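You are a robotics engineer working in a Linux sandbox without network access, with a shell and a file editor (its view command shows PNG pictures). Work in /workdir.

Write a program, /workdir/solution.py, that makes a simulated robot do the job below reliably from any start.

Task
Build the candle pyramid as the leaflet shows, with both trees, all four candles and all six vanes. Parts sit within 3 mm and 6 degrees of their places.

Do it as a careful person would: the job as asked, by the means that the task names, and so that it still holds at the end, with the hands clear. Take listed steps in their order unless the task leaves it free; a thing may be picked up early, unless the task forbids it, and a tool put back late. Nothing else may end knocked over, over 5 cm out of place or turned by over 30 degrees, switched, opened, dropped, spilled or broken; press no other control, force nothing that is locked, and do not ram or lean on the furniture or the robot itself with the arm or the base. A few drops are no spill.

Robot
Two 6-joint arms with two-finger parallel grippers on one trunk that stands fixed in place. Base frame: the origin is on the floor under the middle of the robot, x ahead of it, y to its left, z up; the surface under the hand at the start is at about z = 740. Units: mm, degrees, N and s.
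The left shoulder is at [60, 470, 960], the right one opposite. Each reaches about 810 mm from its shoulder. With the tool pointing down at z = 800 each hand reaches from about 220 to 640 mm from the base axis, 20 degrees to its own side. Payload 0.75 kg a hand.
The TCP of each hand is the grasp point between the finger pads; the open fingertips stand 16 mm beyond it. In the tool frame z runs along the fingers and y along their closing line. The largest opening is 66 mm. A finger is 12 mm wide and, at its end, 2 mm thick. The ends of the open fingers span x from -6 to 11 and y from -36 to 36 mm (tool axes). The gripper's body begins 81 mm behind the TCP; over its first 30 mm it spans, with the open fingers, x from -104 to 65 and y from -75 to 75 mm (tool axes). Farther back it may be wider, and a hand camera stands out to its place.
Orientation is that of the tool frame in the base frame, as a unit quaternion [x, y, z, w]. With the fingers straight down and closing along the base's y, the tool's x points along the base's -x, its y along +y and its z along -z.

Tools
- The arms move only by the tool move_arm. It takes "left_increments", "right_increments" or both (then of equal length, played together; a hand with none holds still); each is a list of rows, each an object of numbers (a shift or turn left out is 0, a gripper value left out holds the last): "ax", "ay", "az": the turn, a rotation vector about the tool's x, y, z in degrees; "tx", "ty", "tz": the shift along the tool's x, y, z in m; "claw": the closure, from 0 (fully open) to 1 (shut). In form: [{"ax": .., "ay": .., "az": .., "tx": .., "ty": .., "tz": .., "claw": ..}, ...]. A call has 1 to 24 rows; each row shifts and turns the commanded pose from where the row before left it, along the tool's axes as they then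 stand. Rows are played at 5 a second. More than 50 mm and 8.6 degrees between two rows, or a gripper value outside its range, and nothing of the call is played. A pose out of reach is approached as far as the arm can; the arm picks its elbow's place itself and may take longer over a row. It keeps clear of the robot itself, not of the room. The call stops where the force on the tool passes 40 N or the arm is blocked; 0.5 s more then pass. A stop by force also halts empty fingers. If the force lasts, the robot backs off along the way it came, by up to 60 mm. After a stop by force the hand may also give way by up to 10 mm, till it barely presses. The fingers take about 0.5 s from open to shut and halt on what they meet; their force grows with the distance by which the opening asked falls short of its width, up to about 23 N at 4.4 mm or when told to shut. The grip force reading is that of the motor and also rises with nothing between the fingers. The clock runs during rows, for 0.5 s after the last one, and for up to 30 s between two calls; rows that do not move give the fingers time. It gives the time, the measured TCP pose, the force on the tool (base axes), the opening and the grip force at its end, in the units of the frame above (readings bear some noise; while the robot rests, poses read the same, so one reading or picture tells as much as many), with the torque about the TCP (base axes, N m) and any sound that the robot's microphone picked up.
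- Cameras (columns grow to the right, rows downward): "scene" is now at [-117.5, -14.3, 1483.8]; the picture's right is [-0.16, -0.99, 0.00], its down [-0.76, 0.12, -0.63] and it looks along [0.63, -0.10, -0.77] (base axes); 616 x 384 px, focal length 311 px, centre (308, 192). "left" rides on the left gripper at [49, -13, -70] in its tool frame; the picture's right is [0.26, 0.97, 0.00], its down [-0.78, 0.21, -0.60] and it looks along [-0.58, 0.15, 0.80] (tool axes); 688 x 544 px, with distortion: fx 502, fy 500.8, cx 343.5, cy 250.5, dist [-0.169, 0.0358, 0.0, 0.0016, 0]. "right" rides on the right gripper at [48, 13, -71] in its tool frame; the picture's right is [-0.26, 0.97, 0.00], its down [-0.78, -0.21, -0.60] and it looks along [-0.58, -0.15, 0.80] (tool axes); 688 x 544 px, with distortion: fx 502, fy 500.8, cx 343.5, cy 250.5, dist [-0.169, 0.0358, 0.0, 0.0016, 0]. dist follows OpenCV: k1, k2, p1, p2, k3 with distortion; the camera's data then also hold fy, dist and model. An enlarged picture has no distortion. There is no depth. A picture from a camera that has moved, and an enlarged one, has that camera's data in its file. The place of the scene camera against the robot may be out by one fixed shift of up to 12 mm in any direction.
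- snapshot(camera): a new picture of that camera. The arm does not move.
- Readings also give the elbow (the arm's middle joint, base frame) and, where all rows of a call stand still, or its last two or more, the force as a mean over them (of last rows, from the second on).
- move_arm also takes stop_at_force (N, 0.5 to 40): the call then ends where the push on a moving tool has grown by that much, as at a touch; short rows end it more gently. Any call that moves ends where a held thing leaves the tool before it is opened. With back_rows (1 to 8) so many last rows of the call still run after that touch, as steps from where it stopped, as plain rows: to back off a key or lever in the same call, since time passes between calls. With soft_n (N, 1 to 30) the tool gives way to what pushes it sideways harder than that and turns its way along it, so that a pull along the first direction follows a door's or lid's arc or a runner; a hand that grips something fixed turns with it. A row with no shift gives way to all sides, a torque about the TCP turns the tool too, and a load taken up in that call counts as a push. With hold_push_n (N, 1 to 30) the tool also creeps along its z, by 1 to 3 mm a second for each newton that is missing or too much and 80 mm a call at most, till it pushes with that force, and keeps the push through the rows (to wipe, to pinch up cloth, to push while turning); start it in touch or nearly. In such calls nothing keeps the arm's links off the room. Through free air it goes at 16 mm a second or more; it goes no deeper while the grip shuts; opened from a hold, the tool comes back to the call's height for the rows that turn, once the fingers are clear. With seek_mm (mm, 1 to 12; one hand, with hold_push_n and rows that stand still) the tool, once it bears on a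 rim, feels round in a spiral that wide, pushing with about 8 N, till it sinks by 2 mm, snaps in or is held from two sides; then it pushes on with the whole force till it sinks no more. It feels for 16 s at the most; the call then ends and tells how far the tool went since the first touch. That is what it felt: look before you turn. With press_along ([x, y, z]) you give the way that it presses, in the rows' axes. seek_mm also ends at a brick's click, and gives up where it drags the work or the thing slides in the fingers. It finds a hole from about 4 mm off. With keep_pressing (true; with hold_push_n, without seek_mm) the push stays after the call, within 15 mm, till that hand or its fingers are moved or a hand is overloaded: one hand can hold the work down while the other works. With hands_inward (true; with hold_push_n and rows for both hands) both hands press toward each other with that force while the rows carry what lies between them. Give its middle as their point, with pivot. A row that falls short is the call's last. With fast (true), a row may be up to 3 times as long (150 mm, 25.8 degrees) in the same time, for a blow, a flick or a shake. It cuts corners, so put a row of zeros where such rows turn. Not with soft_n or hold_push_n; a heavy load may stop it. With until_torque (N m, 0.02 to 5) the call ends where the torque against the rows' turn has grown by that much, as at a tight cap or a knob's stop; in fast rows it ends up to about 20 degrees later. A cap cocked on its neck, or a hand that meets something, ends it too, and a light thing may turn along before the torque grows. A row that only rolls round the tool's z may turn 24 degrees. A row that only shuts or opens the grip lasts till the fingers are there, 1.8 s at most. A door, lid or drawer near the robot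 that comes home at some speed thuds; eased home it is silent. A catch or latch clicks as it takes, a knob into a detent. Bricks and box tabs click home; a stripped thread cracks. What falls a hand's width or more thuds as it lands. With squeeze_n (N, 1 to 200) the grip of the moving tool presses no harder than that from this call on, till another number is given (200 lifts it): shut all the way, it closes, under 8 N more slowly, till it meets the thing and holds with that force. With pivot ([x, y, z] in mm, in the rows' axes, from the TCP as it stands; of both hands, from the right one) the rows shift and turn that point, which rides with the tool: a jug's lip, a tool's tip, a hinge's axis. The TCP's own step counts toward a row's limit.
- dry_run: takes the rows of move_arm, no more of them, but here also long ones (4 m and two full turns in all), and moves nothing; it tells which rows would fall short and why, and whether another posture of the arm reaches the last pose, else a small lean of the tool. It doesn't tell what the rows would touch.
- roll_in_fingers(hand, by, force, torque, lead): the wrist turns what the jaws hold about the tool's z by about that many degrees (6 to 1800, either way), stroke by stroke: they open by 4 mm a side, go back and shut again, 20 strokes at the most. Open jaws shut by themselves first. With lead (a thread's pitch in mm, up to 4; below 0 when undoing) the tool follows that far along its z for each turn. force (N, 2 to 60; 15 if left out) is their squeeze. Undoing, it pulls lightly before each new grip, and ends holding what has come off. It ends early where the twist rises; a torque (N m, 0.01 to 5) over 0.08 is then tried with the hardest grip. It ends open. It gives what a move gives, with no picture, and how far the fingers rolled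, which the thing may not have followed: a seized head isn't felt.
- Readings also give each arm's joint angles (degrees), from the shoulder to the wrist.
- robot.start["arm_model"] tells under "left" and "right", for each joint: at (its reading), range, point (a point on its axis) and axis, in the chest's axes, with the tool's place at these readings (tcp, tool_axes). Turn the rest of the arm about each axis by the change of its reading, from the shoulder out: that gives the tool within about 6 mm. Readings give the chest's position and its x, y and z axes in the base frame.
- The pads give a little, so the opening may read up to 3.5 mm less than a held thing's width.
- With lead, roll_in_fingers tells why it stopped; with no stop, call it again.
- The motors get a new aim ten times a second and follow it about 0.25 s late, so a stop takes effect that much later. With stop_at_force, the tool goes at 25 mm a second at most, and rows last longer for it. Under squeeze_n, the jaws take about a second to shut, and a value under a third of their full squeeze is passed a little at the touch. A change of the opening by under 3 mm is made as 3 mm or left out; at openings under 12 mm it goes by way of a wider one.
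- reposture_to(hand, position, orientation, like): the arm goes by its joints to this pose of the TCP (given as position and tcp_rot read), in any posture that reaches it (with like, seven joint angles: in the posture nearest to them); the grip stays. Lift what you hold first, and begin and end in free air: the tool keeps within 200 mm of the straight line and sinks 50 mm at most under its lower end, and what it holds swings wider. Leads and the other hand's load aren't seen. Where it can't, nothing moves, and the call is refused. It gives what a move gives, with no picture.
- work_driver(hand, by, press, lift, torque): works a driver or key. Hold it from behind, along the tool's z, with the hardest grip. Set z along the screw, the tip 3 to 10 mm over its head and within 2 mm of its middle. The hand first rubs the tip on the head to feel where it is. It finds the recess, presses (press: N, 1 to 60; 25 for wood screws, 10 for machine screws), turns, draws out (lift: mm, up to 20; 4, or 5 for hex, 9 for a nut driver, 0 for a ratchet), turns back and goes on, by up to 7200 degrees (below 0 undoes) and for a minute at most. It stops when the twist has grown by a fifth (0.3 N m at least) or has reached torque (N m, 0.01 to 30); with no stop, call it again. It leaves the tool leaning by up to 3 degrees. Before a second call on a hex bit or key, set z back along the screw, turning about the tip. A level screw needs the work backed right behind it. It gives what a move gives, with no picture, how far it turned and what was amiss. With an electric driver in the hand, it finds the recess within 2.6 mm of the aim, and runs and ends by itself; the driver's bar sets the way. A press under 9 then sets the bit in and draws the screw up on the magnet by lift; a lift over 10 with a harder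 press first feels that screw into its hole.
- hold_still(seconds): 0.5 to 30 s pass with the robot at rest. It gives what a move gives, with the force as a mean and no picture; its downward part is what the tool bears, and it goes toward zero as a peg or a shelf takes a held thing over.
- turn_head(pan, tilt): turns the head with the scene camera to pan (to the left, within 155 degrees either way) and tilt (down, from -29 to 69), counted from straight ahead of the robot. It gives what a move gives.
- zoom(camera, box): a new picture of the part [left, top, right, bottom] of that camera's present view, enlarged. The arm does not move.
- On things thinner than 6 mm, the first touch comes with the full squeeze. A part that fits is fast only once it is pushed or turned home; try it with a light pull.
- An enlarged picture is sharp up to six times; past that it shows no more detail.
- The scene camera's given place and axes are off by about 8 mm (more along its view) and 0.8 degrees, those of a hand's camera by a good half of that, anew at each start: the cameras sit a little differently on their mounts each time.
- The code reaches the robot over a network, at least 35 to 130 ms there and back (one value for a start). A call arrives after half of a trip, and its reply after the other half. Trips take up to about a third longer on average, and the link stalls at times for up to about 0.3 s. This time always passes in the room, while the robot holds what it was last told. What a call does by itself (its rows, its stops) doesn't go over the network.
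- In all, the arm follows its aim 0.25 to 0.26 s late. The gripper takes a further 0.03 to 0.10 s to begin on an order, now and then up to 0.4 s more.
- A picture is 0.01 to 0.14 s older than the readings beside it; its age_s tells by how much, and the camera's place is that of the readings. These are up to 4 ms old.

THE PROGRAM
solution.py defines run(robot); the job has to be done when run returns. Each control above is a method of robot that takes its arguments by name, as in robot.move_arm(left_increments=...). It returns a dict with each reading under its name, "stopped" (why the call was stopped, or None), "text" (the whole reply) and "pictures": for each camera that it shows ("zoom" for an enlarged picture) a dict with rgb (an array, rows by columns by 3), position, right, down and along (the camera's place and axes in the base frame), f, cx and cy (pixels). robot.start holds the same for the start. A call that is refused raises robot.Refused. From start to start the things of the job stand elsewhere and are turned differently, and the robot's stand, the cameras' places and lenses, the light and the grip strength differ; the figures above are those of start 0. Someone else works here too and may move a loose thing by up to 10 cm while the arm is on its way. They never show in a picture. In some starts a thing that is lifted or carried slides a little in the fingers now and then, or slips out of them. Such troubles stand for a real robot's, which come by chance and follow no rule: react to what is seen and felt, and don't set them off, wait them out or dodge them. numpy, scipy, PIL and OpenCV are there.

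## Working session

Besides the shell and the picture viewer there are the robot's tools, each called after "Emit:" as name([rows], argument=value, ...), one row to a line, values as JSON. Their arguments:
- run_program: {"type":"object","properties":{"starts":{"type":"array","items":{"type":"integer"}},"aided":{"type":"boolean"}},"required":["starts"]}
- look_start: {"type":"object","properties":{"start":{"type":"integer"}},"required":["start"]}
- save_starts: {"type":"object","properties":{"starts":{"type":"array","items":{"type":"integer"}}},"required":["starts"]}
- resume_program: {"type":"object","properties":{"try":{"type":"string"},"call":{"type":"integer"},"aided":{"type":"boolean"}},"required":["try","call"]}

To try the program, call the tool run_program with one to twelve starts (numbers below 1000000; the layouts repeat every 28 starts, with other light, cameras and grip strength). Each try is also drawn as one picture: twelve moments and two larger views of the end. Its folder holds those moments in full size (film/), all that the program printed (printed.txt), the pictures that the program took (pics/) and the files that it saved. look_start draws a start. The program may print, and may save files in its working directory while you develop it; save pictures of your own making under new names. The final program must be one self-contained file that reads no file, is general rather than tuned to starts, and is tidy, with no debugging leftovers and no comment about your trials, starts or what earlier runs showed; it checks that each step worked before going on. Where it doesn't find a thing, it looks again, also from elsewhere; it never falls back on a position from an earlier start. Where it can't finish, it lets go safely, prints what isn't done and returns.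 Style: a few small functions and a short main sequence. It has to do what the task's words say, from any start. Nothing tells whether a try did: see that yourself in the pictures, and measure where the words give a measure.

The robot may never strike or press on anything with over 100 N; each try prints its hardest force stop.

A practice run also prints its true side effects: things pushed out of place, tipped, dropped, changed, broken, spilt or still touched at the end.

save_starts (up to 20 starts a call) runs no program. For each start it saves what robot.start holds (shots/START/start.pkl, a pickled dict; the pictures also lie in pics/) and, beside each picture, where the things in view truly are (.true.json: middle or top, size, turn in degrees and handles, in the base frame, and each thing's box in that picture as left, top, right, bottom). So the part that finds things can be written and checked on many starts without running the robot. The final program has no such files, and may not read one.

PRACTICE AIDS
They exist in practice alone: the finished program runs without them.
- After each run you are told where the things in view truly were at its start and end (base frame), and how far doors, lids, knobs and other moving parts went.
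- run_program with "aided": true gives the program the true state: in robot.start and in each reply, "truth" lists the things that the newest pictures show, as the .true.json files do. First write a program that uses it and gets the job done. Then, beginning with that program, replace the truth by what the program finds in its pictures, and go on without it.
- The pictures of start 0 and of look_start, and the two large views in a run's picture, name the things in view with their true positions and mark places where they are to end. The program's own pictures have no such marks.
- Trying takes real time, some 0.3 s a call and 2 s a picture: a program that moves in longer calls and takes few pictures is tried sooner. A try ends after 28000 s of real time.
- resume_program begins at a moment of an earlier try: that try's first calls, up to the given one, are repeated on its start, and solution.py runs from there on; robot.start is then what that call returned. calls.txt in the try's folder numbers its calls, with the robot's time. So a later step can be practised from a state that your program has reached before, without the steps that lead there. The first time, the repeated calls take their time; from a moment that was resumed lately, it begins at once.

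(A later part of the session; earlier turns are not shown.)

```bash
cd /workdir; python3 - <<'E'
import pickle, numpy as np
from PIL import Image
ims=[]
for s in range(28):
    d=pickle.load(open(f'shots/{s}/start.pkl','rb'))
    ims.append(d['pictures']['scene']['rgb'])
    print(s,d['left_position'],d['right_position'],d['head pan, tilt'],d['pictures']['scene']['position'],d['pictures']['scene']['f'],d['chest position'], d['arm_model']['left']['point'][1],d['pictures']['left']['f'])
for k in range(0,28,12):
    sub=ims[k:k+12]
    while len(sub)<12: sub.append(ims[0]*0)
    Image.fromarray(np.vstack([np.hstack(sub[i*3:i*3+3]) for i in range(4)])).save(f'pics/ov{k}.png')
E
```

```text
0 [287.1, -8.3, 951.3] [358.9, -370.1, 1015.6] [-9.1, 50.7] [-117.5  -14.3 1483.8] 311.3 [0.0, 0.0, 960.1] [60.0, 470.0, 0.0] 502.0
1 [349.3, 48.4, 1035.5] [397.8, -323.4, 1039.1] [-1.7, 39.9] [-104.8   -2.9 1502. ] 244.4 [0.1, -0.1, 959.8] [60.0, 470.0, 0.0] 502.0
2 [352.0, 0.7, 983.0] [369.0, -282.4, 1016.5] [-3.9, 49.6] [-115.3   -6.3 1485.5] 275.1 [-0.1, 0.0, 959.9] [60.0, 470.0, 0.0] 502.0
3 [350.8, 0.4, 950.2] [338.0, -367.0, 1022.5] [-3.3, 54.7] [-121.8   -5.  1477.6] 250.3 [-0.0, -0.1, 959.9] [60.0, 470.0, 0.0] 502.0
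4 [350.8, 21.9, 952.6] [411.0, -414.0, 1036.9] [-3.5, 46.0] [-111.1   -5.8 1491.5] 300.9 [-0.1, 0.1, 960.1] [60.0, 470.0, 0.0] 502.0
5 [351.0, 9.5, 952.1] [388.7, -354.6, 983.5] [0.4, 50.4] [-1.1600e+02  7.0000e-01  1.4843e+03] 255.1 [0.2, -0.1, 960.1] [60.0, 470.0, 0.0] 502.0
6 [351.4, -7.5, 951.8] [302.5, -353.0, 983.9] [-7.3, 57.7] [-126.4  -10.3 1473.3] 284.8 [-0.0, -0.0, 959.9] [60.0, 470.0, 0.0] 502.0
7 [348.8, 47.1, 1031.5] [348.1, -230.0, 985.3] [2.9, 53.1] [-119.6    4.4 1480. ] 252.6 [0.2, 0.1, 959.9] [60.0, 470.0, 0.0] 502.0
8 [284.3, 47.4, 1081.2] [305.2, -178.5, 1077.6] [-5.2, 50.5] [-116.5   -8.2 1484.2] 237.4 [0.1, 0.2, 960.1] [60.0, 470.0, 0.0] 502.0
9 [345.0, 70.7, 1013.9] [406.4, -285.5, 1013.0] [6.9, 56.3] [-124.4   10.  1475.3] 292.3 [-0.1, 0.0, 960.0] [60.0, 470.0, 0.0] 502.0
10 [278.0, 78.3, 1049.5] [450.5, -270.6, 977.2] [-2.3, 48.3] [-113.6   -3.7 1487.7] 233.1 [0.0, -0.0, 960.1] [60.0, 470.0, 0.0] 502.0
11 [282.5, 55.2, 1064.1] [339.2, -316.5, 1070.5] [0.4, 44.3] [-1.0900e+02  7.0000e-01  1.4944e+03] 237.0 [-0.0, -0.1, 960.2] [60.0, 470.0, 0.0] 502.0
12 [397.8, 595.0, 944.4] [372.5, -417.3, 1080.7] [-5.9, 50.4] [-116.6   -9.4 1484.2] 263.5 [-0.0, 0.0, 959.9] [60.0, 470.0, 0.0] 502.0
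13 [275.7, 85.9, 1059.8] [370.5, -241.3, 992.4] [-5.1, 59.3] [-128.4   -7.  1471.1] 305.8 [-0.1, -0.0, 960.2] [60.0, 470.0, 0.0] 502.0
14 [351.3, -0.1, 951.1] [372.9, -410.1, 1051.2] [4.2, 58.9] [-127.8    5.8 1471.6] 239.6 [0.0, -0.1, 959.9] [60.0, 470.0, 0.0] 502.0
15 [339.1, 95.0, 997.2] [383.0, -220.8, 995.0] [10.0, 49.9] [-116.9   15.9 1485.1] 262.7 [0.1, 0.1, 959.9] [60.0, 470.0, 0.0] 502.0
16 [351.2, -15.1, 951.6] [376.8, -450.7, 1049.8] [-7.0, 56.1] [-124.1  -10.1 1475.6] 294.9 [-0.1, -0.1, 960.0] [60.0, 470.0, 0.0] 502.0
17 [288.0, 13.6, 1046.9] [350.9, -227.0, 1048.7] [-13.9, 48.8] [-116.8  -22.2 1486.8] 258.8 [0.1, -0.0, 960.1] [60.0, 470.0, 0.0] 502.0
18 [401.4, 585.6, 942.5] [295.5, -389.7, 976.2] [-4.4, 62.3] [-132.8   -5.7 1467.1] 231.4 [0.0, 0.1, 960.0] [60.0, 470.0, 0.0] 502.0
19 [342.1, 84.0, 986.1] [398.5, -369.7, 1015.2] [3.3, 60.6] [-130.2    4.4 1469.2] 229.5 [0.1, -0.0, 959.9] [60.0, 470.0, 0.0] 502.0
20 [351.3, 19.4, 952.8] [359.2, -343.1, 1026.1] [1.7, 43.0] [-107.8    2.9 1496.5] 236.0 [0.1, -0.1, 959.9] [60.0, 470.0, 0.0] 502.0
21 [342.7, 81.4, 1023.9] [338.6, -244.8, 1059.1] [5.9, 52.8] [-119.6    9.  1480.5] 318.9 [0.1, -0.1, 959.9] [60.0, 470.0, 0.0] 502.0
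22 [286.7, 25.8, 1035.2] [305.1, -329.5, 1034.6] [-6.8, 45.3] [-110.8  -11.4 1492.7] 284.8 [-0.1, -0.0, 960.0] [60.0, 470.0, 0.0] 502.0
23 [285.5, 42.0, 1040.7] [371.0, -414.6, 984.8] [-8.2, 48.4] [-114.6  -13.3 1487.5] 315.2 [0.0, 0.1, 959.9] [60.0, 470.0, 0.0] 502.0
24 [283.2, -44.6, 950.3] [310.0, -427.7, 1023.5] [-9.2, 62.1] [-133.2  -12.  1467.4] 230.8 [0.0, -0.1, 960.0] [60.0, 470.0, 0.0] 502.0
25 [284.1, 49.4, 1061.1] [335.4, -247.9, 1038.0] [0.1, 45.5] [-1.1040e+02  2.0000e-01  1.4922e+03] 280.1 [-0.1, -0.1, 959.9] [60.0, 470.0, 0.0] 502.0
26 [348.9, 50.5, 1023.6] [378.3, -289.7, 985.6] [12.4, 53.2] [-121.6   18.8 1479.9] 276.9 [-0.1, 0.1, 959.8] [60.0, 470.0, 0.0] 502.0
27 [285.0, 47.3, 1054.4] [383.1, -233.1, 1014.6] [13.4, 45.6] [-113.1   22.4 1492. ] 266.8 [-0.1, 0.1, 960.1] [60.0, 470.0, 0.0] 502.0
```

```bash
cd /workdir; cat > solution.py <<'E'
import numpy as np, pickle
from scipy.spatial.transform import Rotation as R
def run(robot):
    s=robot.start
    print([m for m in dir(robot) if not m.startswith('__')])
    # left arm out to the side
    r=robot.move_arm(left_increments=[dict(ty=0.04,tz=-0.005)]*12, right_increments=[dict(ty=-0.02,tz=-0.005)]*12)
    print(r['text']); print(r.keys(), r['pictures'].keys())
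    r=robot.turn_head(pan=0,tilt=42)
    print(r['text']); print(r['pictures'].keys())
    p=r['pictures'].get('scene') or robot.snapshot(camera='scene')['pictures']['scene']
    def proj(X):
        d=np.array(X)-p['position']; z=d@p['along']
        return p['cx']+p['f']*(d@p['right'])/z, p['cy']+p['f']*(d@p['down'])/z
    u,v=proj([740,-30,880])
    for box in ([u-80,v-60,u+80,v+60],[u-70,v-55,u+10,v+5],[u-10,v-55,u+70,v+5],[u-70,v-5,u+10,v+55],[u-10,v-5,u+70,v+55]):
        z=robot.zoom(camera='scene',box=[int(b) for b in box])
        print(z['text'],{k:(v if k!='rgb' else v.shape) for k,v in z['pictures']['zoom'].items()})
    for X in ([450,-420,760],[450,-100,760],[450,280,760]):
        u,v=proj(X)
        z=robot.zoom(camera='scene',box=[int(b) for b in [u-80,v-50,u+80,v+50]])
    print(z.get('truth'))
E
```

```text
(no output)
```

Emit:
run_program(starts=[0], aided=true)

```text
start 0: the program ran to its end; ended at 5 s after 11 calls; force stops 0; side effects: none; picture: runs/004_start0/film.png
truly, at the start (base frame, mm): pyramid base middle [495.0, -122.0, 760.0], turned -89.0 degrees; slim candle middle [375.0, -328.0, 783.0], turned -93.0 degrees; slim candle middle [371.0, -394.0, 783.0], turned -93.0 degrees; slim candle middle [368.0, -460.0, 783.0], turned -93.0 degrees; slim candle middle [364.0, -526.0, 783.0], turned -93.0 degrees; turntable middle [520.0, -340.0, 771.0], turned 6.0 degrees; little fir tree middle [303.0, -178.0, 772.0], turned 135.0 degrees; little fir tree middle [293.0, -443.0, 772.0], turned -58.0 degrees; turned post middle [538.0, -462.0, 806.0], turned -93.0 degrees; turned post middle [536.0, -510.0, 806.0], turned -93.0 degrees; cross beam middle [669.0, -483.0, 759.0], turned 57.0 degrees; centre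 shaft middle [533.0, -558.0, 810.0], turned -93.0 degrees; fan hub middle [443.0, -556.0, 773.0], turned 35.0 degrees; fan vane middle [429.0, 410.0, 752.0], turned 110.0 degrees; fan vane middle [340.0, 248.0, 753.0], turned 1.0 degrees; fan vane middle [403.0, 95.0, 756.0], turned -151.0 degrees
truly, at the end (base frame, mm): pyramid base middle [495.0, -122.0, 760.0], turned -89.0 degrees; slim candle middle [375.0, -328.0, 783.0], turned -93.0 degrees; slim candle middle [371.0, -394.0, 783.0], turned -93.0 degrees; slim candle middle [368.0, -460.0, 783.0], turned -93.0 degrees; slim candle middle [364.0, -526.0, 783.0], turned -93.0 degrees; turntable middle [520.0, -340.0, 771.0], turned 6.0 degrees; little fir tree middle [303.0, -178.0, 772.0], turned 135.0 degrees; little fir tree middle [293.0, -443.0, 772.0], turned -58.0 degrees; turned post middle [538.0, -462.0, 806.0], turned -93.0 degrees; turned post middle [536.0, -510.0, 806.0], turned -93.0 degrees; cross beam middle [669.0, -483.0, 759.0], turned 57.0 degrees; centre shaft middle [533.0, -558.0, 810.0], turned -93.0 degrees; fan hub middle [443.0, -556.0, 773.0], turned 35.0 degrees; fan vane middle [429.0, 410.0, 752.0], turned 110.0 degrees; fan vane middle [340.0, 248.0, 753.0], turned 1.0 degrees; fan vane middle [403.0, 95.0, 756.0], turned -151.0 degrees
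ay([-106.6,   -0. , 1498.4]), 'right': array([ 0., -1.,  0.]), 'down': array([-0.6684,  0.    , -0.7438]), 'along': array([ 0.7438,  0.    , -0.6684]), 'f': 1992.6, 'cx': 64.8, 'cy': 236.8, 'age_s': 0.02, 'rgb': (384, 616, 3)}
[{'name': 'pyramid base', 'centre': [495.0, -122.0, 760.0], 'size': [250.0, 250.0, 40.0], 'yaw': -89.0, 'tilt': 0, 'foot_top_z': [740.0, 780.0]}, {'name': 'slim candle', 'centre': [375.0, -328.0, 783.0], 'size': [14.0, 14.0, 70.0], 'yaw': -93.0, 'tilt': 0, 'foot_top_z': [748.0, 818.0]}, {'name': 'slim candle', 'centre': [371.0, -394.0, 783.0], 'size': [14.0, 14.0, 70.0], 'yaw': -93.0, 'tilt': 0, 'foot_top_z': [748.0, 818.0]}, {'name': 'slim candle', 'centre': [368.0, -460.0, 783.0], 'size': [14.0, 14.0, 70.0], 'yaw': -93.0, 'tilt': 0, 'foot_top_z': [748.0, 818.0]}, {'name': 'slim candle', 'centre': [364.0, -526.0, 783.0], 'size': [14.0, 14.0, 70.0], 'yaw': -93.0, 'tilt': 0, 'foot_top_z': [748.0, 818.0]}, {'name': 'turntable', 'centre': [520.0, -340.0, 771.0], 'size': [104.0, 104.0, 46.0], 'yaw': 6.0, 'tilt': 0, 'foot_top_z': [748.0, 794.0]}, {'name': 'little fir tree', 'centre': [303.0, -178.0, 772.0], 'size': [28.0, 28.0, 64.0], 'yaw': 135.0, 'tilt': 0, 'foot_top_z': [740.0, 804.0]}, {'name': 'little fir tree', 'centre': [293.0, -443.0, 772.0], 'size': [28.0, 28.0, 64.0], 'yaw': -58.0, 'tilt': 0, 'foot_top_z': [740.0, 804.0]}, {'name': 'turned post', 'centre': [538.0, -462.0, 806.0], 'size': [20.0, 19.0, 116.0], 'yaw': -93.0, 'tilt': 0, 'foot_top_z': [748.0, 864.0]}, {'name': 'turned post', 'centre': [536.0, -510.0, 806.0], 'size': [20.0, 19.0, 116.0], 'yaw': -93.0, 'tilt': 0, 'foot_top_z': [748.0, 864.0]}, {'name': 'cross beam', 'centre': [669.0, -483.0, 759.0], 'size': [180.0, 26.0, 12.0], 'yaw': 57.0, 'tilt': 37, 'foot_top_z': [740.0, 777.0]},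 {'name': 'centre shaft', 'centre': [533.0, -558.0, 810.0], 'size': [12.0, 12.0, 123.0], 'yaw': -93.0, 'tilt': 0, 'foot_top_z': [749.0, 872.0]}, {'name': 'fan hub', 'centre': [443.0, -556.0, 773.0], 'size': [58.0, 58.0, 51.0], 'yaw': 35.0, 'tilt': 0, 'foot_top_z': [748.0, 799.0]}, {'name': 'fan vane', 'centre': [429.0, 410.0, 752.0], 'size': [112.0, 41.0, 38.0], 'yaw': 110.0, 'tilt': 77, 'foot_top_z': [721.0, 782.0]}, {'name': 'fan vane', 'centre': [340.0, 248.0, 753.0], 'size': [112.0, 41.0, 38.0], 'yaw': 1.0, 'tilt': 51, 'foot_top_z': [725.0, 782.0]}, {'name': 'fan vane', 'centre': [403.0, 95.0, 756.0], 'size': [112.0, 41.0, 38.0], 'yaw': -151.0, 'tilt': 56, 'foot_top_z': [724.0, 788.0]}]
```

```bash
cd /workdir; ls -R runs/004_start0; cat runs/004_start0/calls.txt; cat runs/004_start0/printed.txt | cut -c1-600 | head -80
```

```text
runs/004_start0:
calls.txt
film
film.png
pics
printed.txt
solution.py

runs/004_start0/film:
00_0s.png
01_0s.png
02_0s.png
03_4s.png
04_4s.png
05_4s.png
06_4s.png
07_4s.png
08_4s.png
09_5s.png
10_5s.png
11_5s.png

runs/004_start0/pics:
000_left.json
000_left.png
000_right.json
000_right.png
000_scene.json
000_scene.png
003_scene.json
003_scene.png
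004_zoom.json
004_zoom.png
005_zoom.json
005_zoom.png
006_zoom.json
006_zoom.png
007_zoom.json
007_zoom.png
008_zoom.json
008_zoom.png
009_zoom.json
009_zoom.png
010_zoom.json
010_zoom.png
011_zoom.json
011_zoom.png
1 3.0 s move_arm
2 4.2 s turn_head
3 4.2 s snapshot
4 4.3 s zoom
5 4.3 s zoom
6 4.4 s zoom
7 4.4 s zoom
8 4.5 s zoom
9 4.5 s zoom
10 4.6 s zoom
11 4.7 s zoom
['Refused', '_answer', '_n', 'start']
time: 3.0
left_position: [290.9, 470.5, 1015.1]
left_tcp_rot: [0.003, 1.0, -0.001, -0.004]
left_contact_force: [6.0, 0.4, 0.5]
left_torque: [0.07, -0.34, 0.03]
left_opening: 66.1
left_gripper_force: 0.0
left_joint angles: [-0.3, -23.3, 0.0, 121.8, 0.1, 82.1, -0.6]
left_elbow: [-3.9, 469.7, 1258.9]
right_position: [358.0, -609.0, 1074.3]
right_tcp_rot: [0.0, 1.0, 0.002, -0.005]
right_contact_force: [-8.3, 3.8, -6.1]
right_torque: [-0.15, -0.19, -0.01]
right_opening: 66.1
right_gripper_force: 0.3
right_joint angles: [-25.0, -5.4, 0.0, 93.5, -0.1, 92.5, -25.0]
right_elbow: [88.0, -483.2, 1264.1]
left joints allow a turn about the tool's z of: [170.0, -170.0]
right joints allow a turn about the tool's z of: [200.0, -150.0]
chest position: [0.0, 0.0, 960.1]
chest axes: [[1.0, 0.0, 0.0], [0.0, 1.0, 0.0], [0.0, 0.0, 1.0]]
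head pan, tilt: [-9.1, 50.7]
dict_keys(['stopped', 'text', 'time', 'left_position', 'left_tcp_rot', 'left_contact_force', 'left_torque', 'left_opening', 'left_gripper_force', 'left_joint angles', 'left_elbow', 'right_position', 'right_tcp_rot', 'right_contact_force', 'right_torque', 'right_opening', 'right_gripper_force', 'right_joint angles', 'right_elbow', "left joints allow a turn about the tool's z of", "right joints allow a turn about the tool's z of", 'chest position', 'chest axes', 'head pan, tilt', 'truth', 'pictures']) dict_keys([])
time: 4.2
left_position: [290.6, 470.6, 1015.1]
left_tcp_rot: [0.003, 1.0, -0.001, -0.005]
left_contact_force: [8.1, -1.2, -1.3]
left_torque: [0.1, -0.31, 0.04]
left_opening: 66.1
left_gripper_force: 0.2
left_joint angles: [-0.3, -23.3, 0.0, 121.8, 0.1, 82.1, -0.7]
left_elbow: [-3.9, 469.7, 1258.9]
right_position: [358.4, -609.1, 1074.8]
right_tcp_rot: [0.0, 1.0, 0.002, -0.004]
right_contact_force: [-8.4, 4.3, -6.2]
right_torque: [-0.18, -0.16, 0.0]
right_opening: 66.1
right_gripper_force: 0.1
right_joint angles: [-25.0, -5.3, 0.0, 93.4, -0.1, 92.6, -25.0]
right_elbow: [88.0, -483.2, 1264.1]
chest position: [0.0, 0.0, 960.1]
chest axes: [[1.0, 0.0, 0.0], [0.0, 1.0, 0.0], [0.0, 0.0, 1.0]]
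head pan, tilt: [0.0, 42.0]
dict_keys([])
3.20 times; it has an f, cx and cy of its own {'position': array([-106.6,   -0. , 1498.4]), 'right': array([ 0., -1.,  0.]), 'down': array([-0.6684,  0.    , -0.7438]), 'along': array([ 0.7438,  0.    , -0.6684]), 'f': 996.3, 'cx': 282.4, 'cy': 294.4, 'age_s': 0.035, 'rgb': (384, 616, 3)}
6.40 times; it has an f, cx and cy of its own {'position': array([-106.6,   -0. , 1498.4]), 'right': array([ 0., -1.,  0.]), 'down': array([-0.6684,  0.    , -0.7438]), 'along': array([ 0.7438,  0.    , -0.6684]), 'f': 1992.6, 'cx': 448.8, 'cy': 556.8, 'age_s': 0.018, 'rgb': (384, 616, 3)}
6.40 times; it has an f, cx and cy of its own {'position': array([-106.6,   -0. , 1498.4]), 'right': array([ 0., -1.,  0.]), 'down': array([-0.6684,  0.    , -0.7438]), 'along': array([ 0.7438,  0.    , -0.6684]), 'f': 1992.6, 'cx': 64.8, 'cy': 556.8, 'age_s': 0.044, 'rgb': (384, 616, 3)}
6.40 times; it has an f, cx and cy of its own {'position': array([-106.6,   -0. , 1498.4]), 'right': array([ 0., -1.,  0.]), 'down': array([-0.6684,  0.    , -0.7438]), 'along': array([ 0.7438,  0.    , -0.6684]), 'f': 1992.6, 'cx': 448.8, 'cy': 236.8, 'age_s': 0.027, 'rgb': (384, 616, 3)}
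6.40 times; it has an f, cx and cy of its own {'position': array([-106.6,   -0. , 1498.4]), 'right': array([ 0., -1.,  0.]), 'down': array([-0.6684,  0.    , -0.7438]), 'along': array([ 0.7438,  0.    , -0.6684]), 'f': 1992.6, 'cx': 64.8, 'cy': 236.8, 'age_s': 0.02, 'rgb': (384, 616, 3)}
[{'name': 'pyramid base', 'centre': [495.0, -122.0, 760.0], 'size': [250.0, 250.0, 40.0], 'yaw': -89.0, 'tilt': 0, 'foot_top_z': [740.0, 780.0]}, {'name': 'slim candle', 'centre': [375.0, -328.0, 783.0], 'size': [14.0, 14.0, 70.0], 'yaw': -93.0, 'tilt': 0, 'foot_top_z': [748.0, 818.0]}, {'name': 'slim candle', 'centre': [371.0, -394.0, 783.0], 'size': [14.0, 14.0, 70.0], 'yaw': -93.0, 'tilt': 0, 'foot_top_z': [748.0, 818.0]}, {'name': 'slim candle', 'centre': [368.0, -460.0, 783.0], 'size': [14.0, 14.0, 70.0], 'yaw': -93.0, 'tilt': 0, 'foot_top_z': [748.0, 818.0]}, {'name': 'slim candle', 'cen
```

View /workdir/runs/004_start0/film.png

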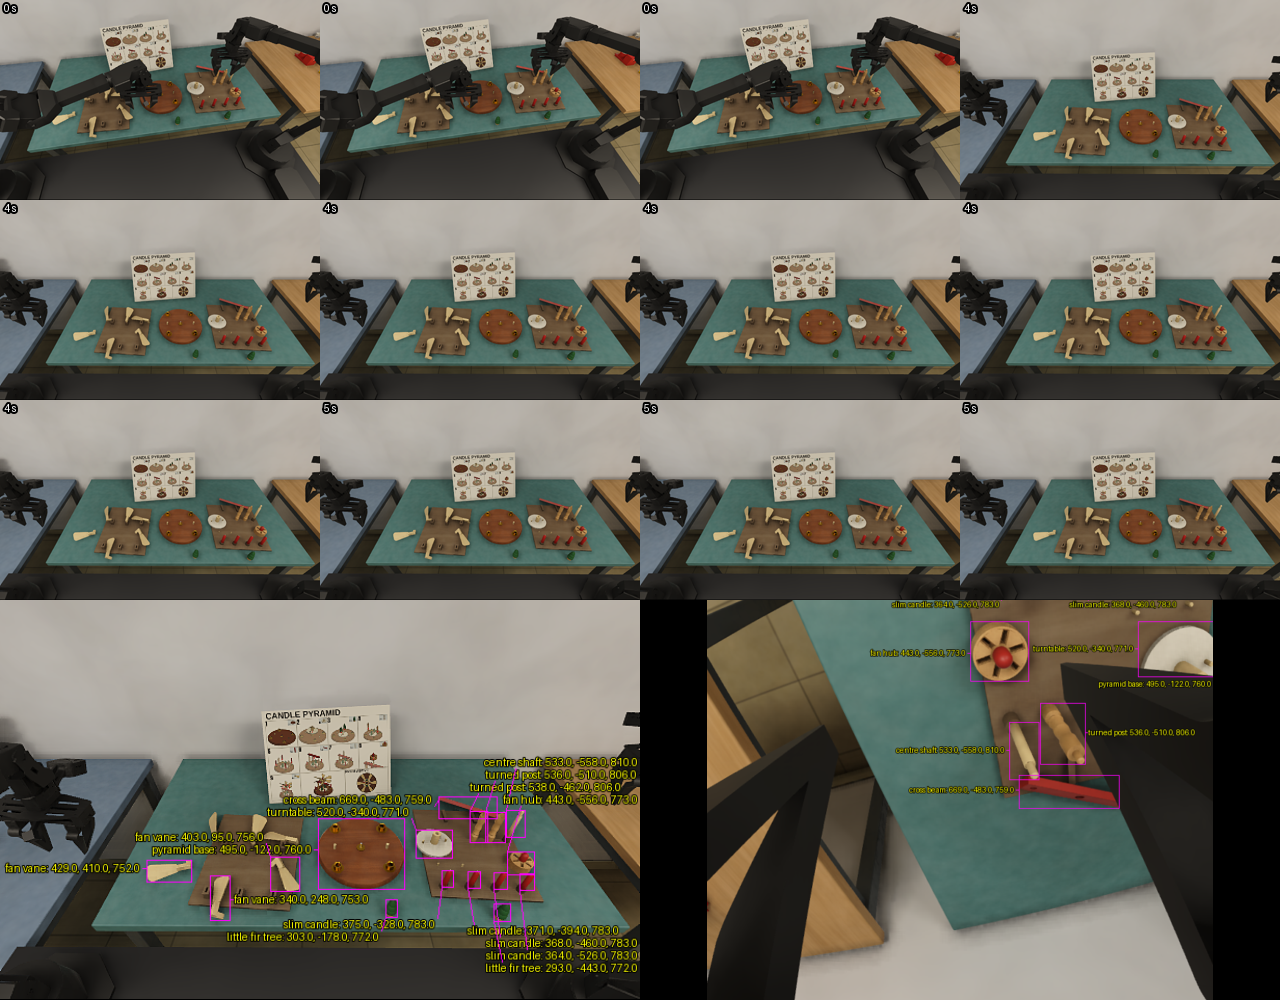

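```bash
cd /workdir; python3 - <<'E'
from PIL import Image
import numpy as np
p='runs/004_start0/pics/'
a=[Image.open(p+f'{i:03d}_zoom.png') for i in range(4,12)]
im=Image.new('RGB',(1232,768))
for k,i in enumerate([1,2,3,4]): im.paste(a[i],((k%2)*616,(k//2)*384))
im.resize((1848,1152),Image.LANCZOS).save('pics/a.png')
im=Image.new('RGB',(1232,768))
for k,i in enumerate([0,5,6,7]): im.paste(a[i],((k%2)*616,(k//2)*384))
im.resize((1848,1152),Image.LANCZOS).save('pics/b.png')
E
```

```text
(no output)
```

View /workdir/pics/a.png

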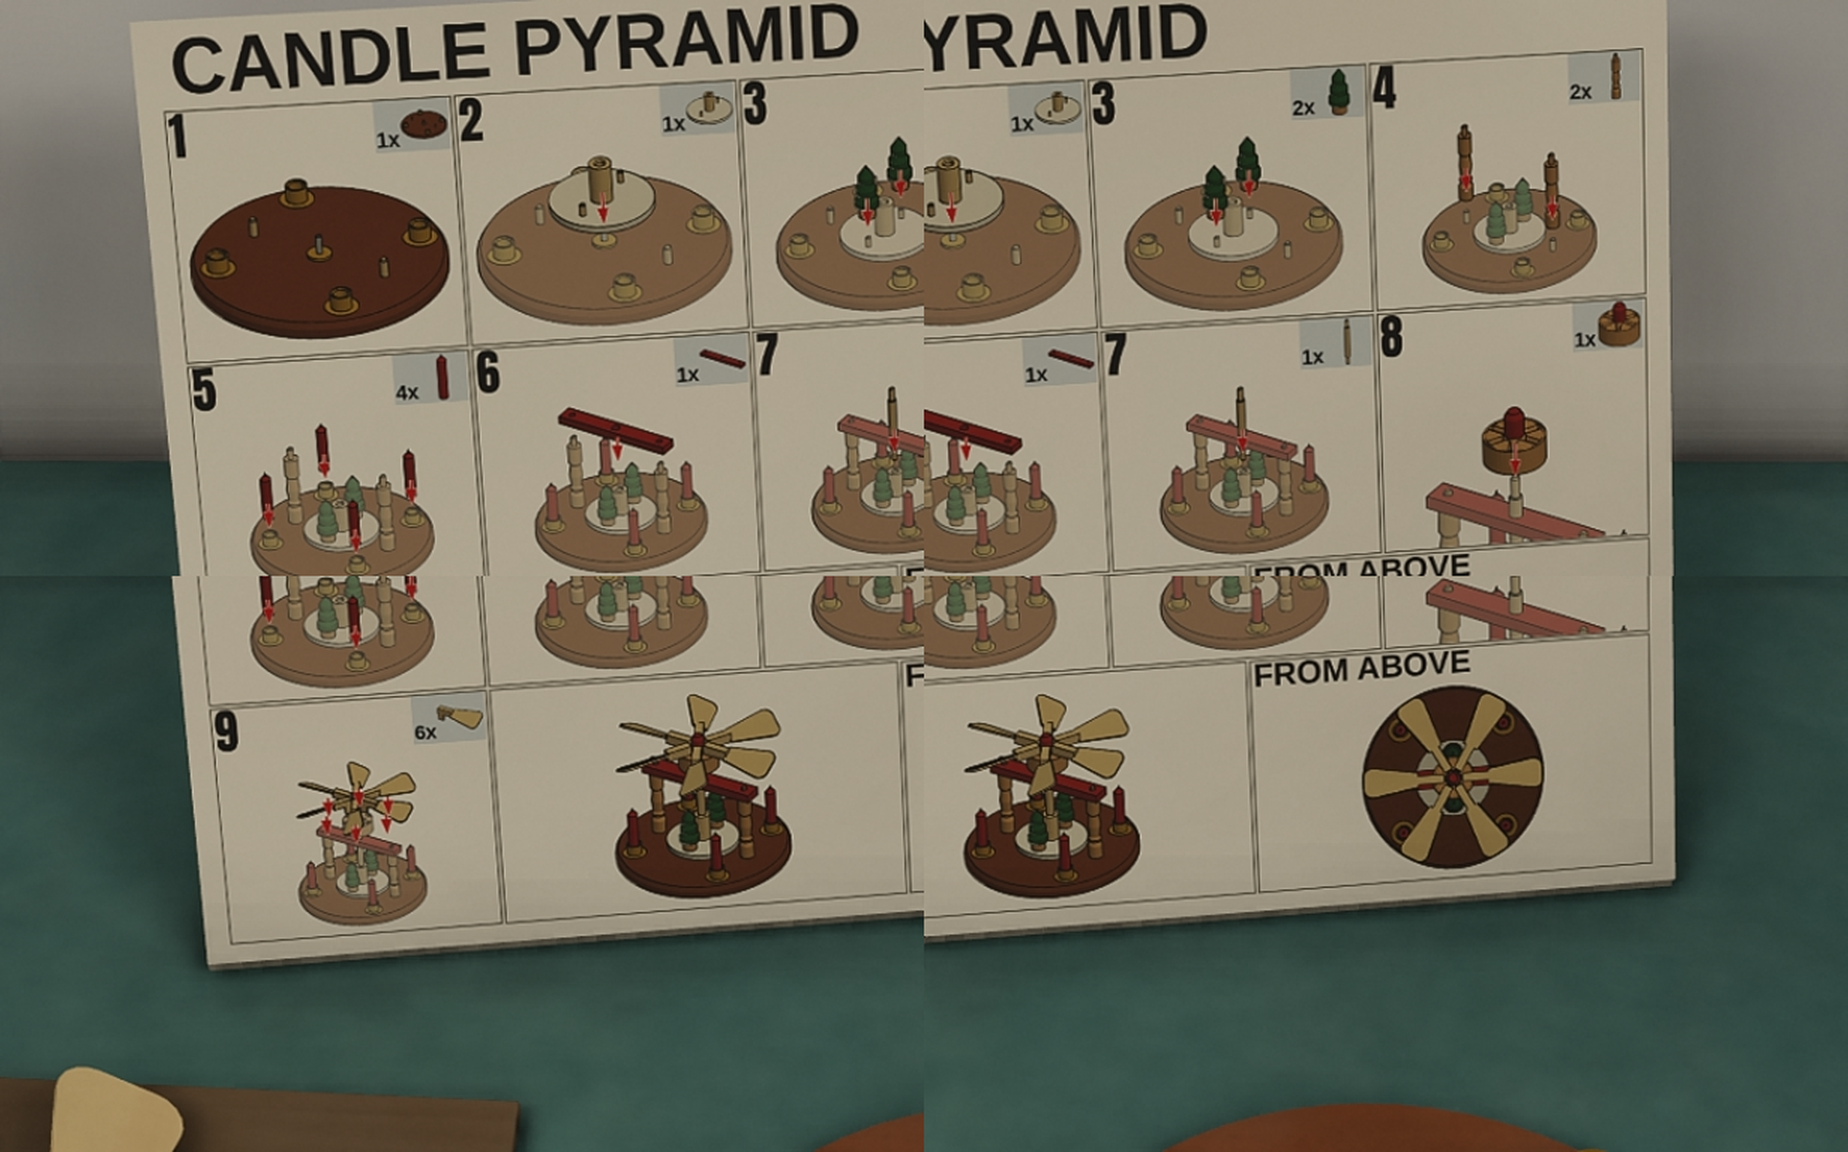

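View /workdir/pics/b.png

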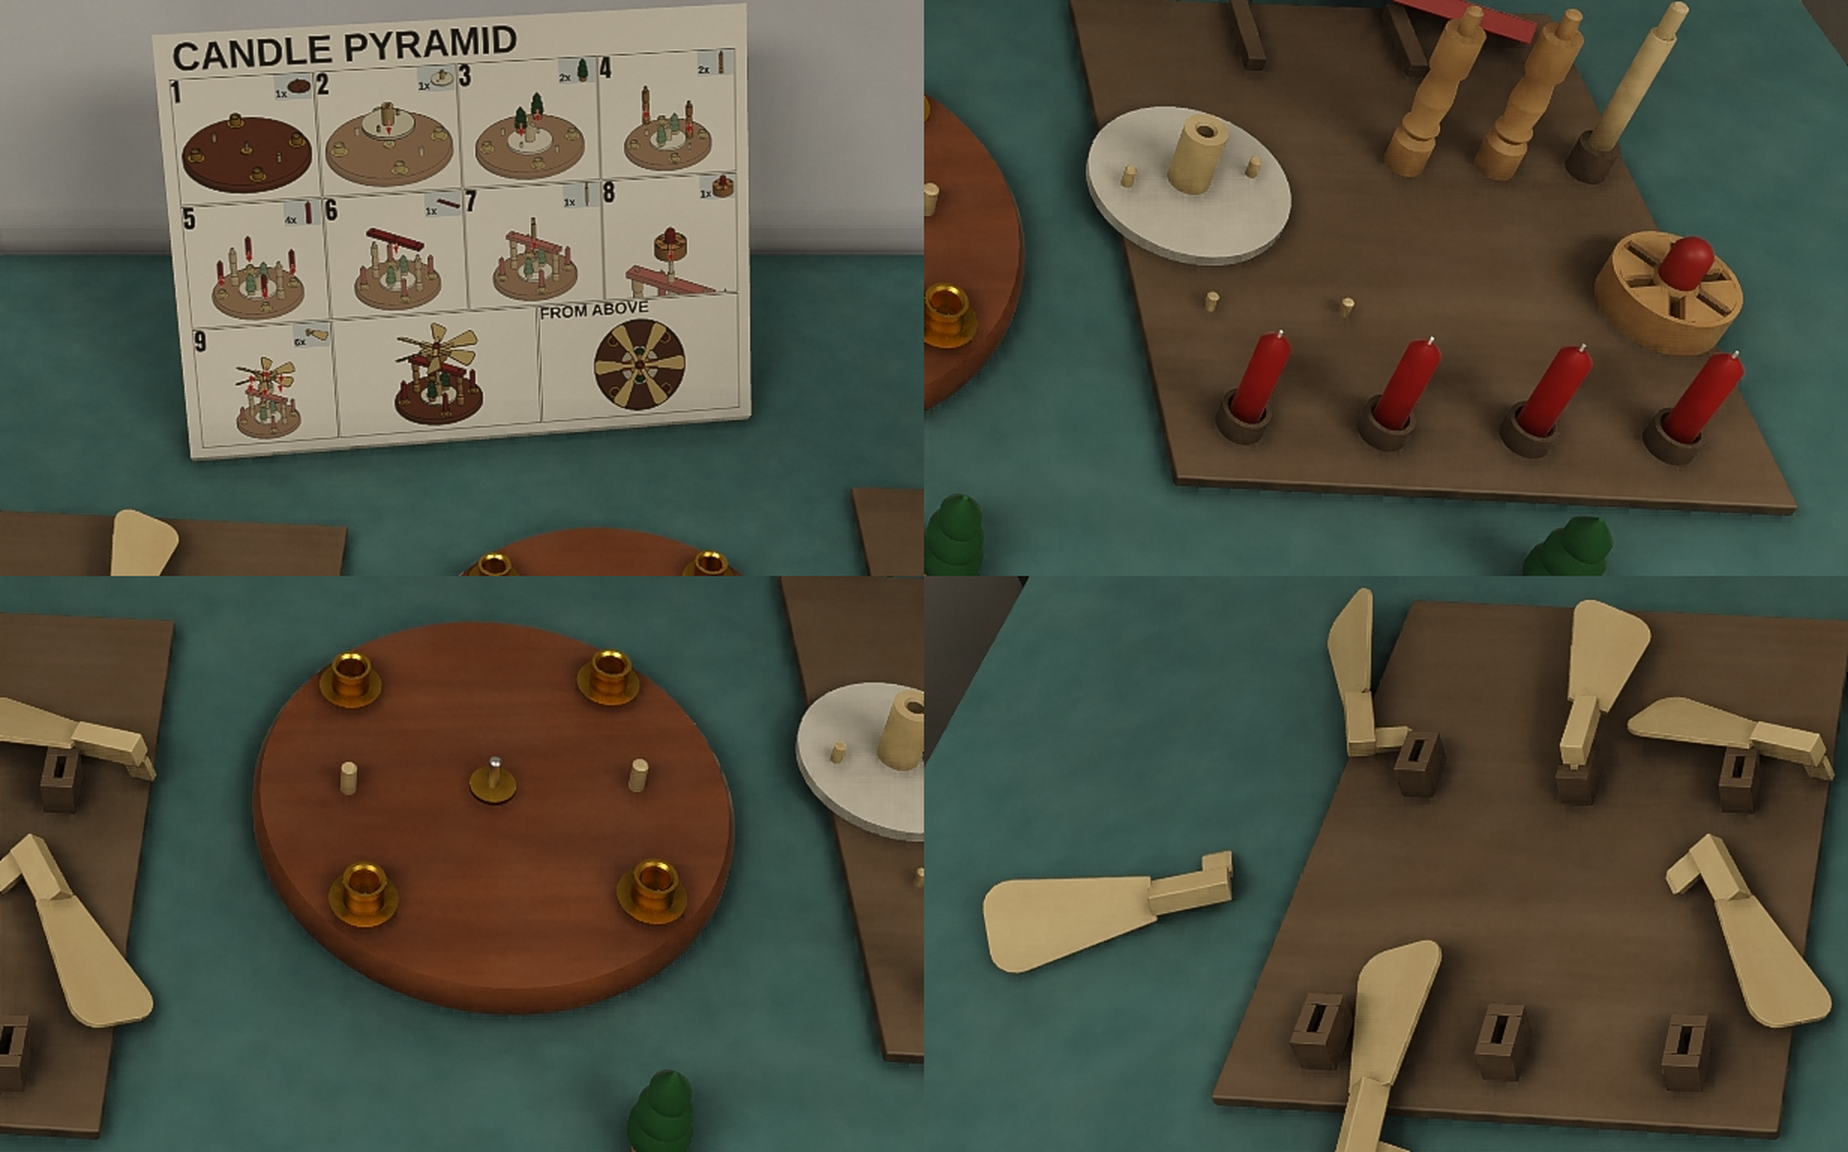

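View /workdir/pics/ov0.png

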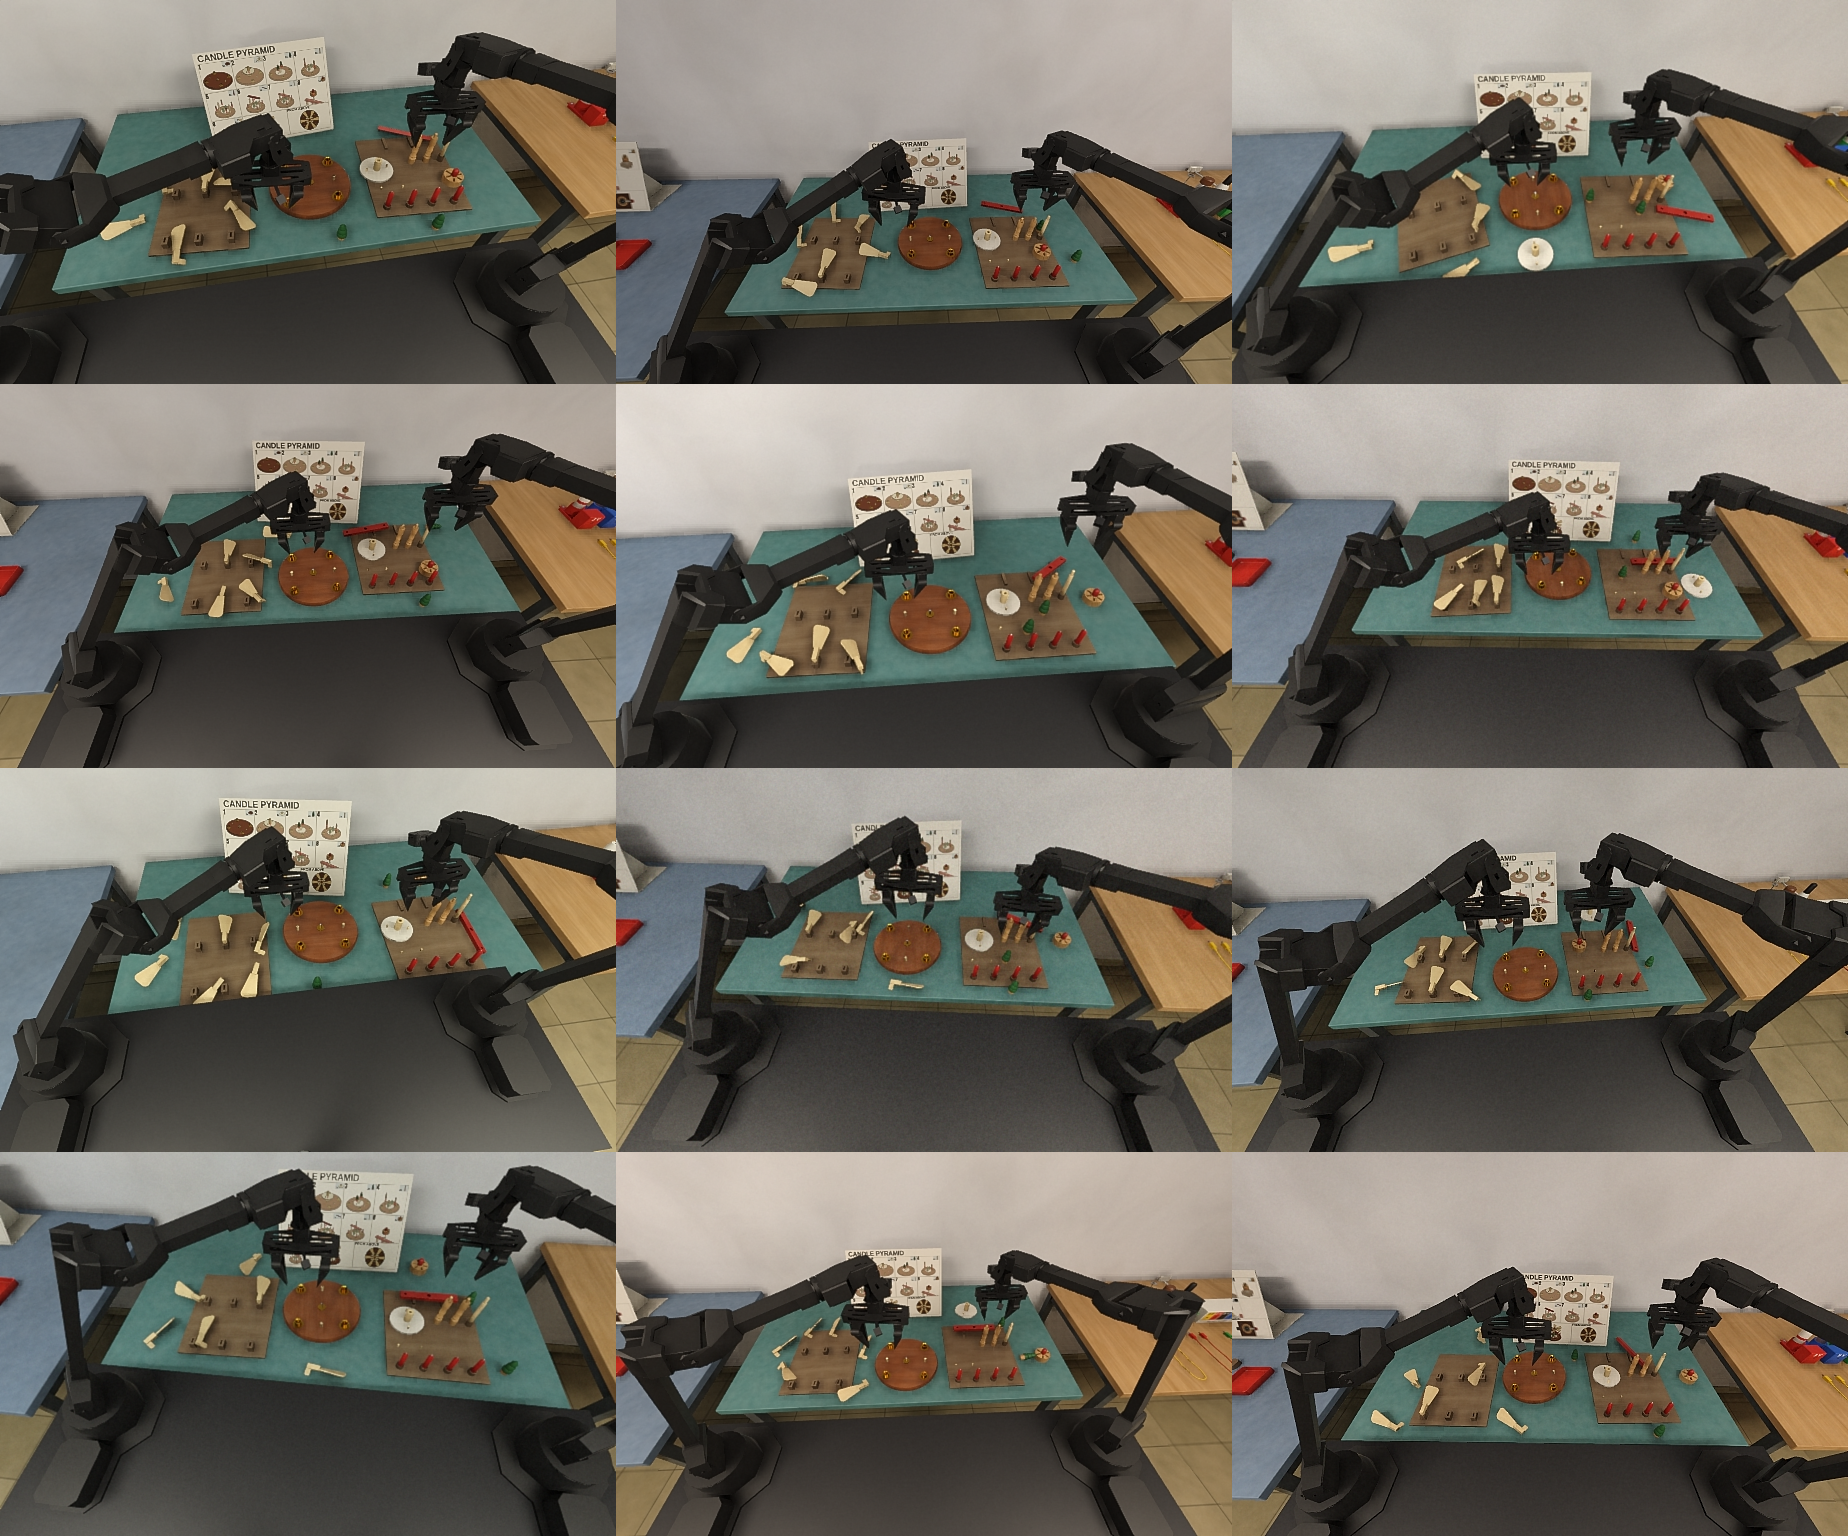

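```bash
mkdir -p /workdir/dev && cd /workdir; cat > dev/lib0.py <<'E'
import numpy as np, pickle, time
from scipy.spatial.transform import Rotation as Rot
np.set_printoptions(precision=2,suppress=True,linewidth=200)
LOG=[]
def keep(tag,r,**k):
    d={a:b for a,b in r.items() if a!='text'}; d['tag']=tag; d.update(k); LOG.append(d); return r
def save():
    pickle.dump(LOG,open('log.pkl','wb'))
def pose(r,s): return Rot.from_quat(r[s+'_tcp_rot']).as_matrix(), np.array(r[s+'_position'])
def toolR(az,tilt,roll=0):
    "tool z tilted from straight down toward azimuth az"
    return (Rot.from_euler('z',az,degrees=True)*Rot.from_euler('y',180-tilt,degrees=True)*Rot.from_euler('z',roll,degrees=True)).as_matrix()
def rows_to(R0,p0,R1,p1,step=45,ang=8,claw=None,n=None):
    rv=Rot.from_matrix(R0.T@R1).as_rotvec(degrees=True)
    n=n or max(1,int(np.ceil(max(np.linalg.norm(p1-p0)/step,np.linalg.norm(rv)/ang))))
    rows=[];R=R0
    for i in range(n):
        t=R.T@(p1-p0)/n/1000; a=rv/n
        row=dict(tx=t[0],ty=t[1],tz=t[2],ax=a[0],ay=a[1],az=a[2])
        if claw is not None: row['claw']=claw
        rows.append({k:float(v) for k,v in row.items()}); R=R@Rot.from_rotvec(a,degrees=True).as_matrix()
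    return rows
class Bot:
    def __init__(s,robot): s.robot=robot; s.r=robot.start
    def play(s,side,rows,**k):
        for i in range(0,len(rows),24):
            s.r=s.robot.move_arm(**{side+'_increments':rows[i:i+24]},**k)
            if s.r['stopped']: print('STOP',s.r['stopped']); break
        return s.r
    def go(s,side,R,p,claw=None,**k):
        R0,p0=pose(s.r,side)
        return s.play(side,rows_to(R0,p0,R,np.array(p,float),claw=claw),**k)
    def by(s,side,d,n=1,still=0,**k):
        R0,p0=pose(s.r,side)
        return s.play(side,rows_to(R0,p0,R0,p0+np.array(d,float),n=n)+[{}]*still,**k)
    def snap(s,cam,tag=''):
        return keep(tag,{**s.r,**s.robot.snapshot(camera=cam)})
    def show(s,side,tag=''):
        r=s.r; print(tag,r['time'],np.array(r[side+'_position']),np.array(r[side+'_joint angles']),np.array(r[side+'_contact_force']))
E
cat dev/lib0.py - > solution.py <<'E'
def run(robot):
    t0=time.time()
    b=Bot(robot); keep('start',robot.start)
    b.go('left',toolR(0,0),[300,450,1050])
    R=toolR(42,35); P=np.array([470,-140,900.])
    b.go('right',R,P); b.show('right','arrive')
    for i in range(3):
        b.play('right',[{}]); b.show('right','zero')
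    for i in range(2):
        b.r=robot.hold_still(seconds=2); b.show('right','hold')
    for ax in range(3):
        for sg in (1,-1):
            for i in range(8):
                d=np.zeros(3); d[ax]=sg*0.7
                b.by('right',d); b.show('right',f'{ax} {sg}')
    print('real',time.time()-t0)
    t0=time.time()
    z=robot.snapshot(camera='right'); print(z.keys(), z['text'],time.time()-t0)
    robot.snapshot(camera='scene')
    print(robot.dry_run(right_increments=[dict(tz=0.3)]))
E
```

```text
(no output)
```

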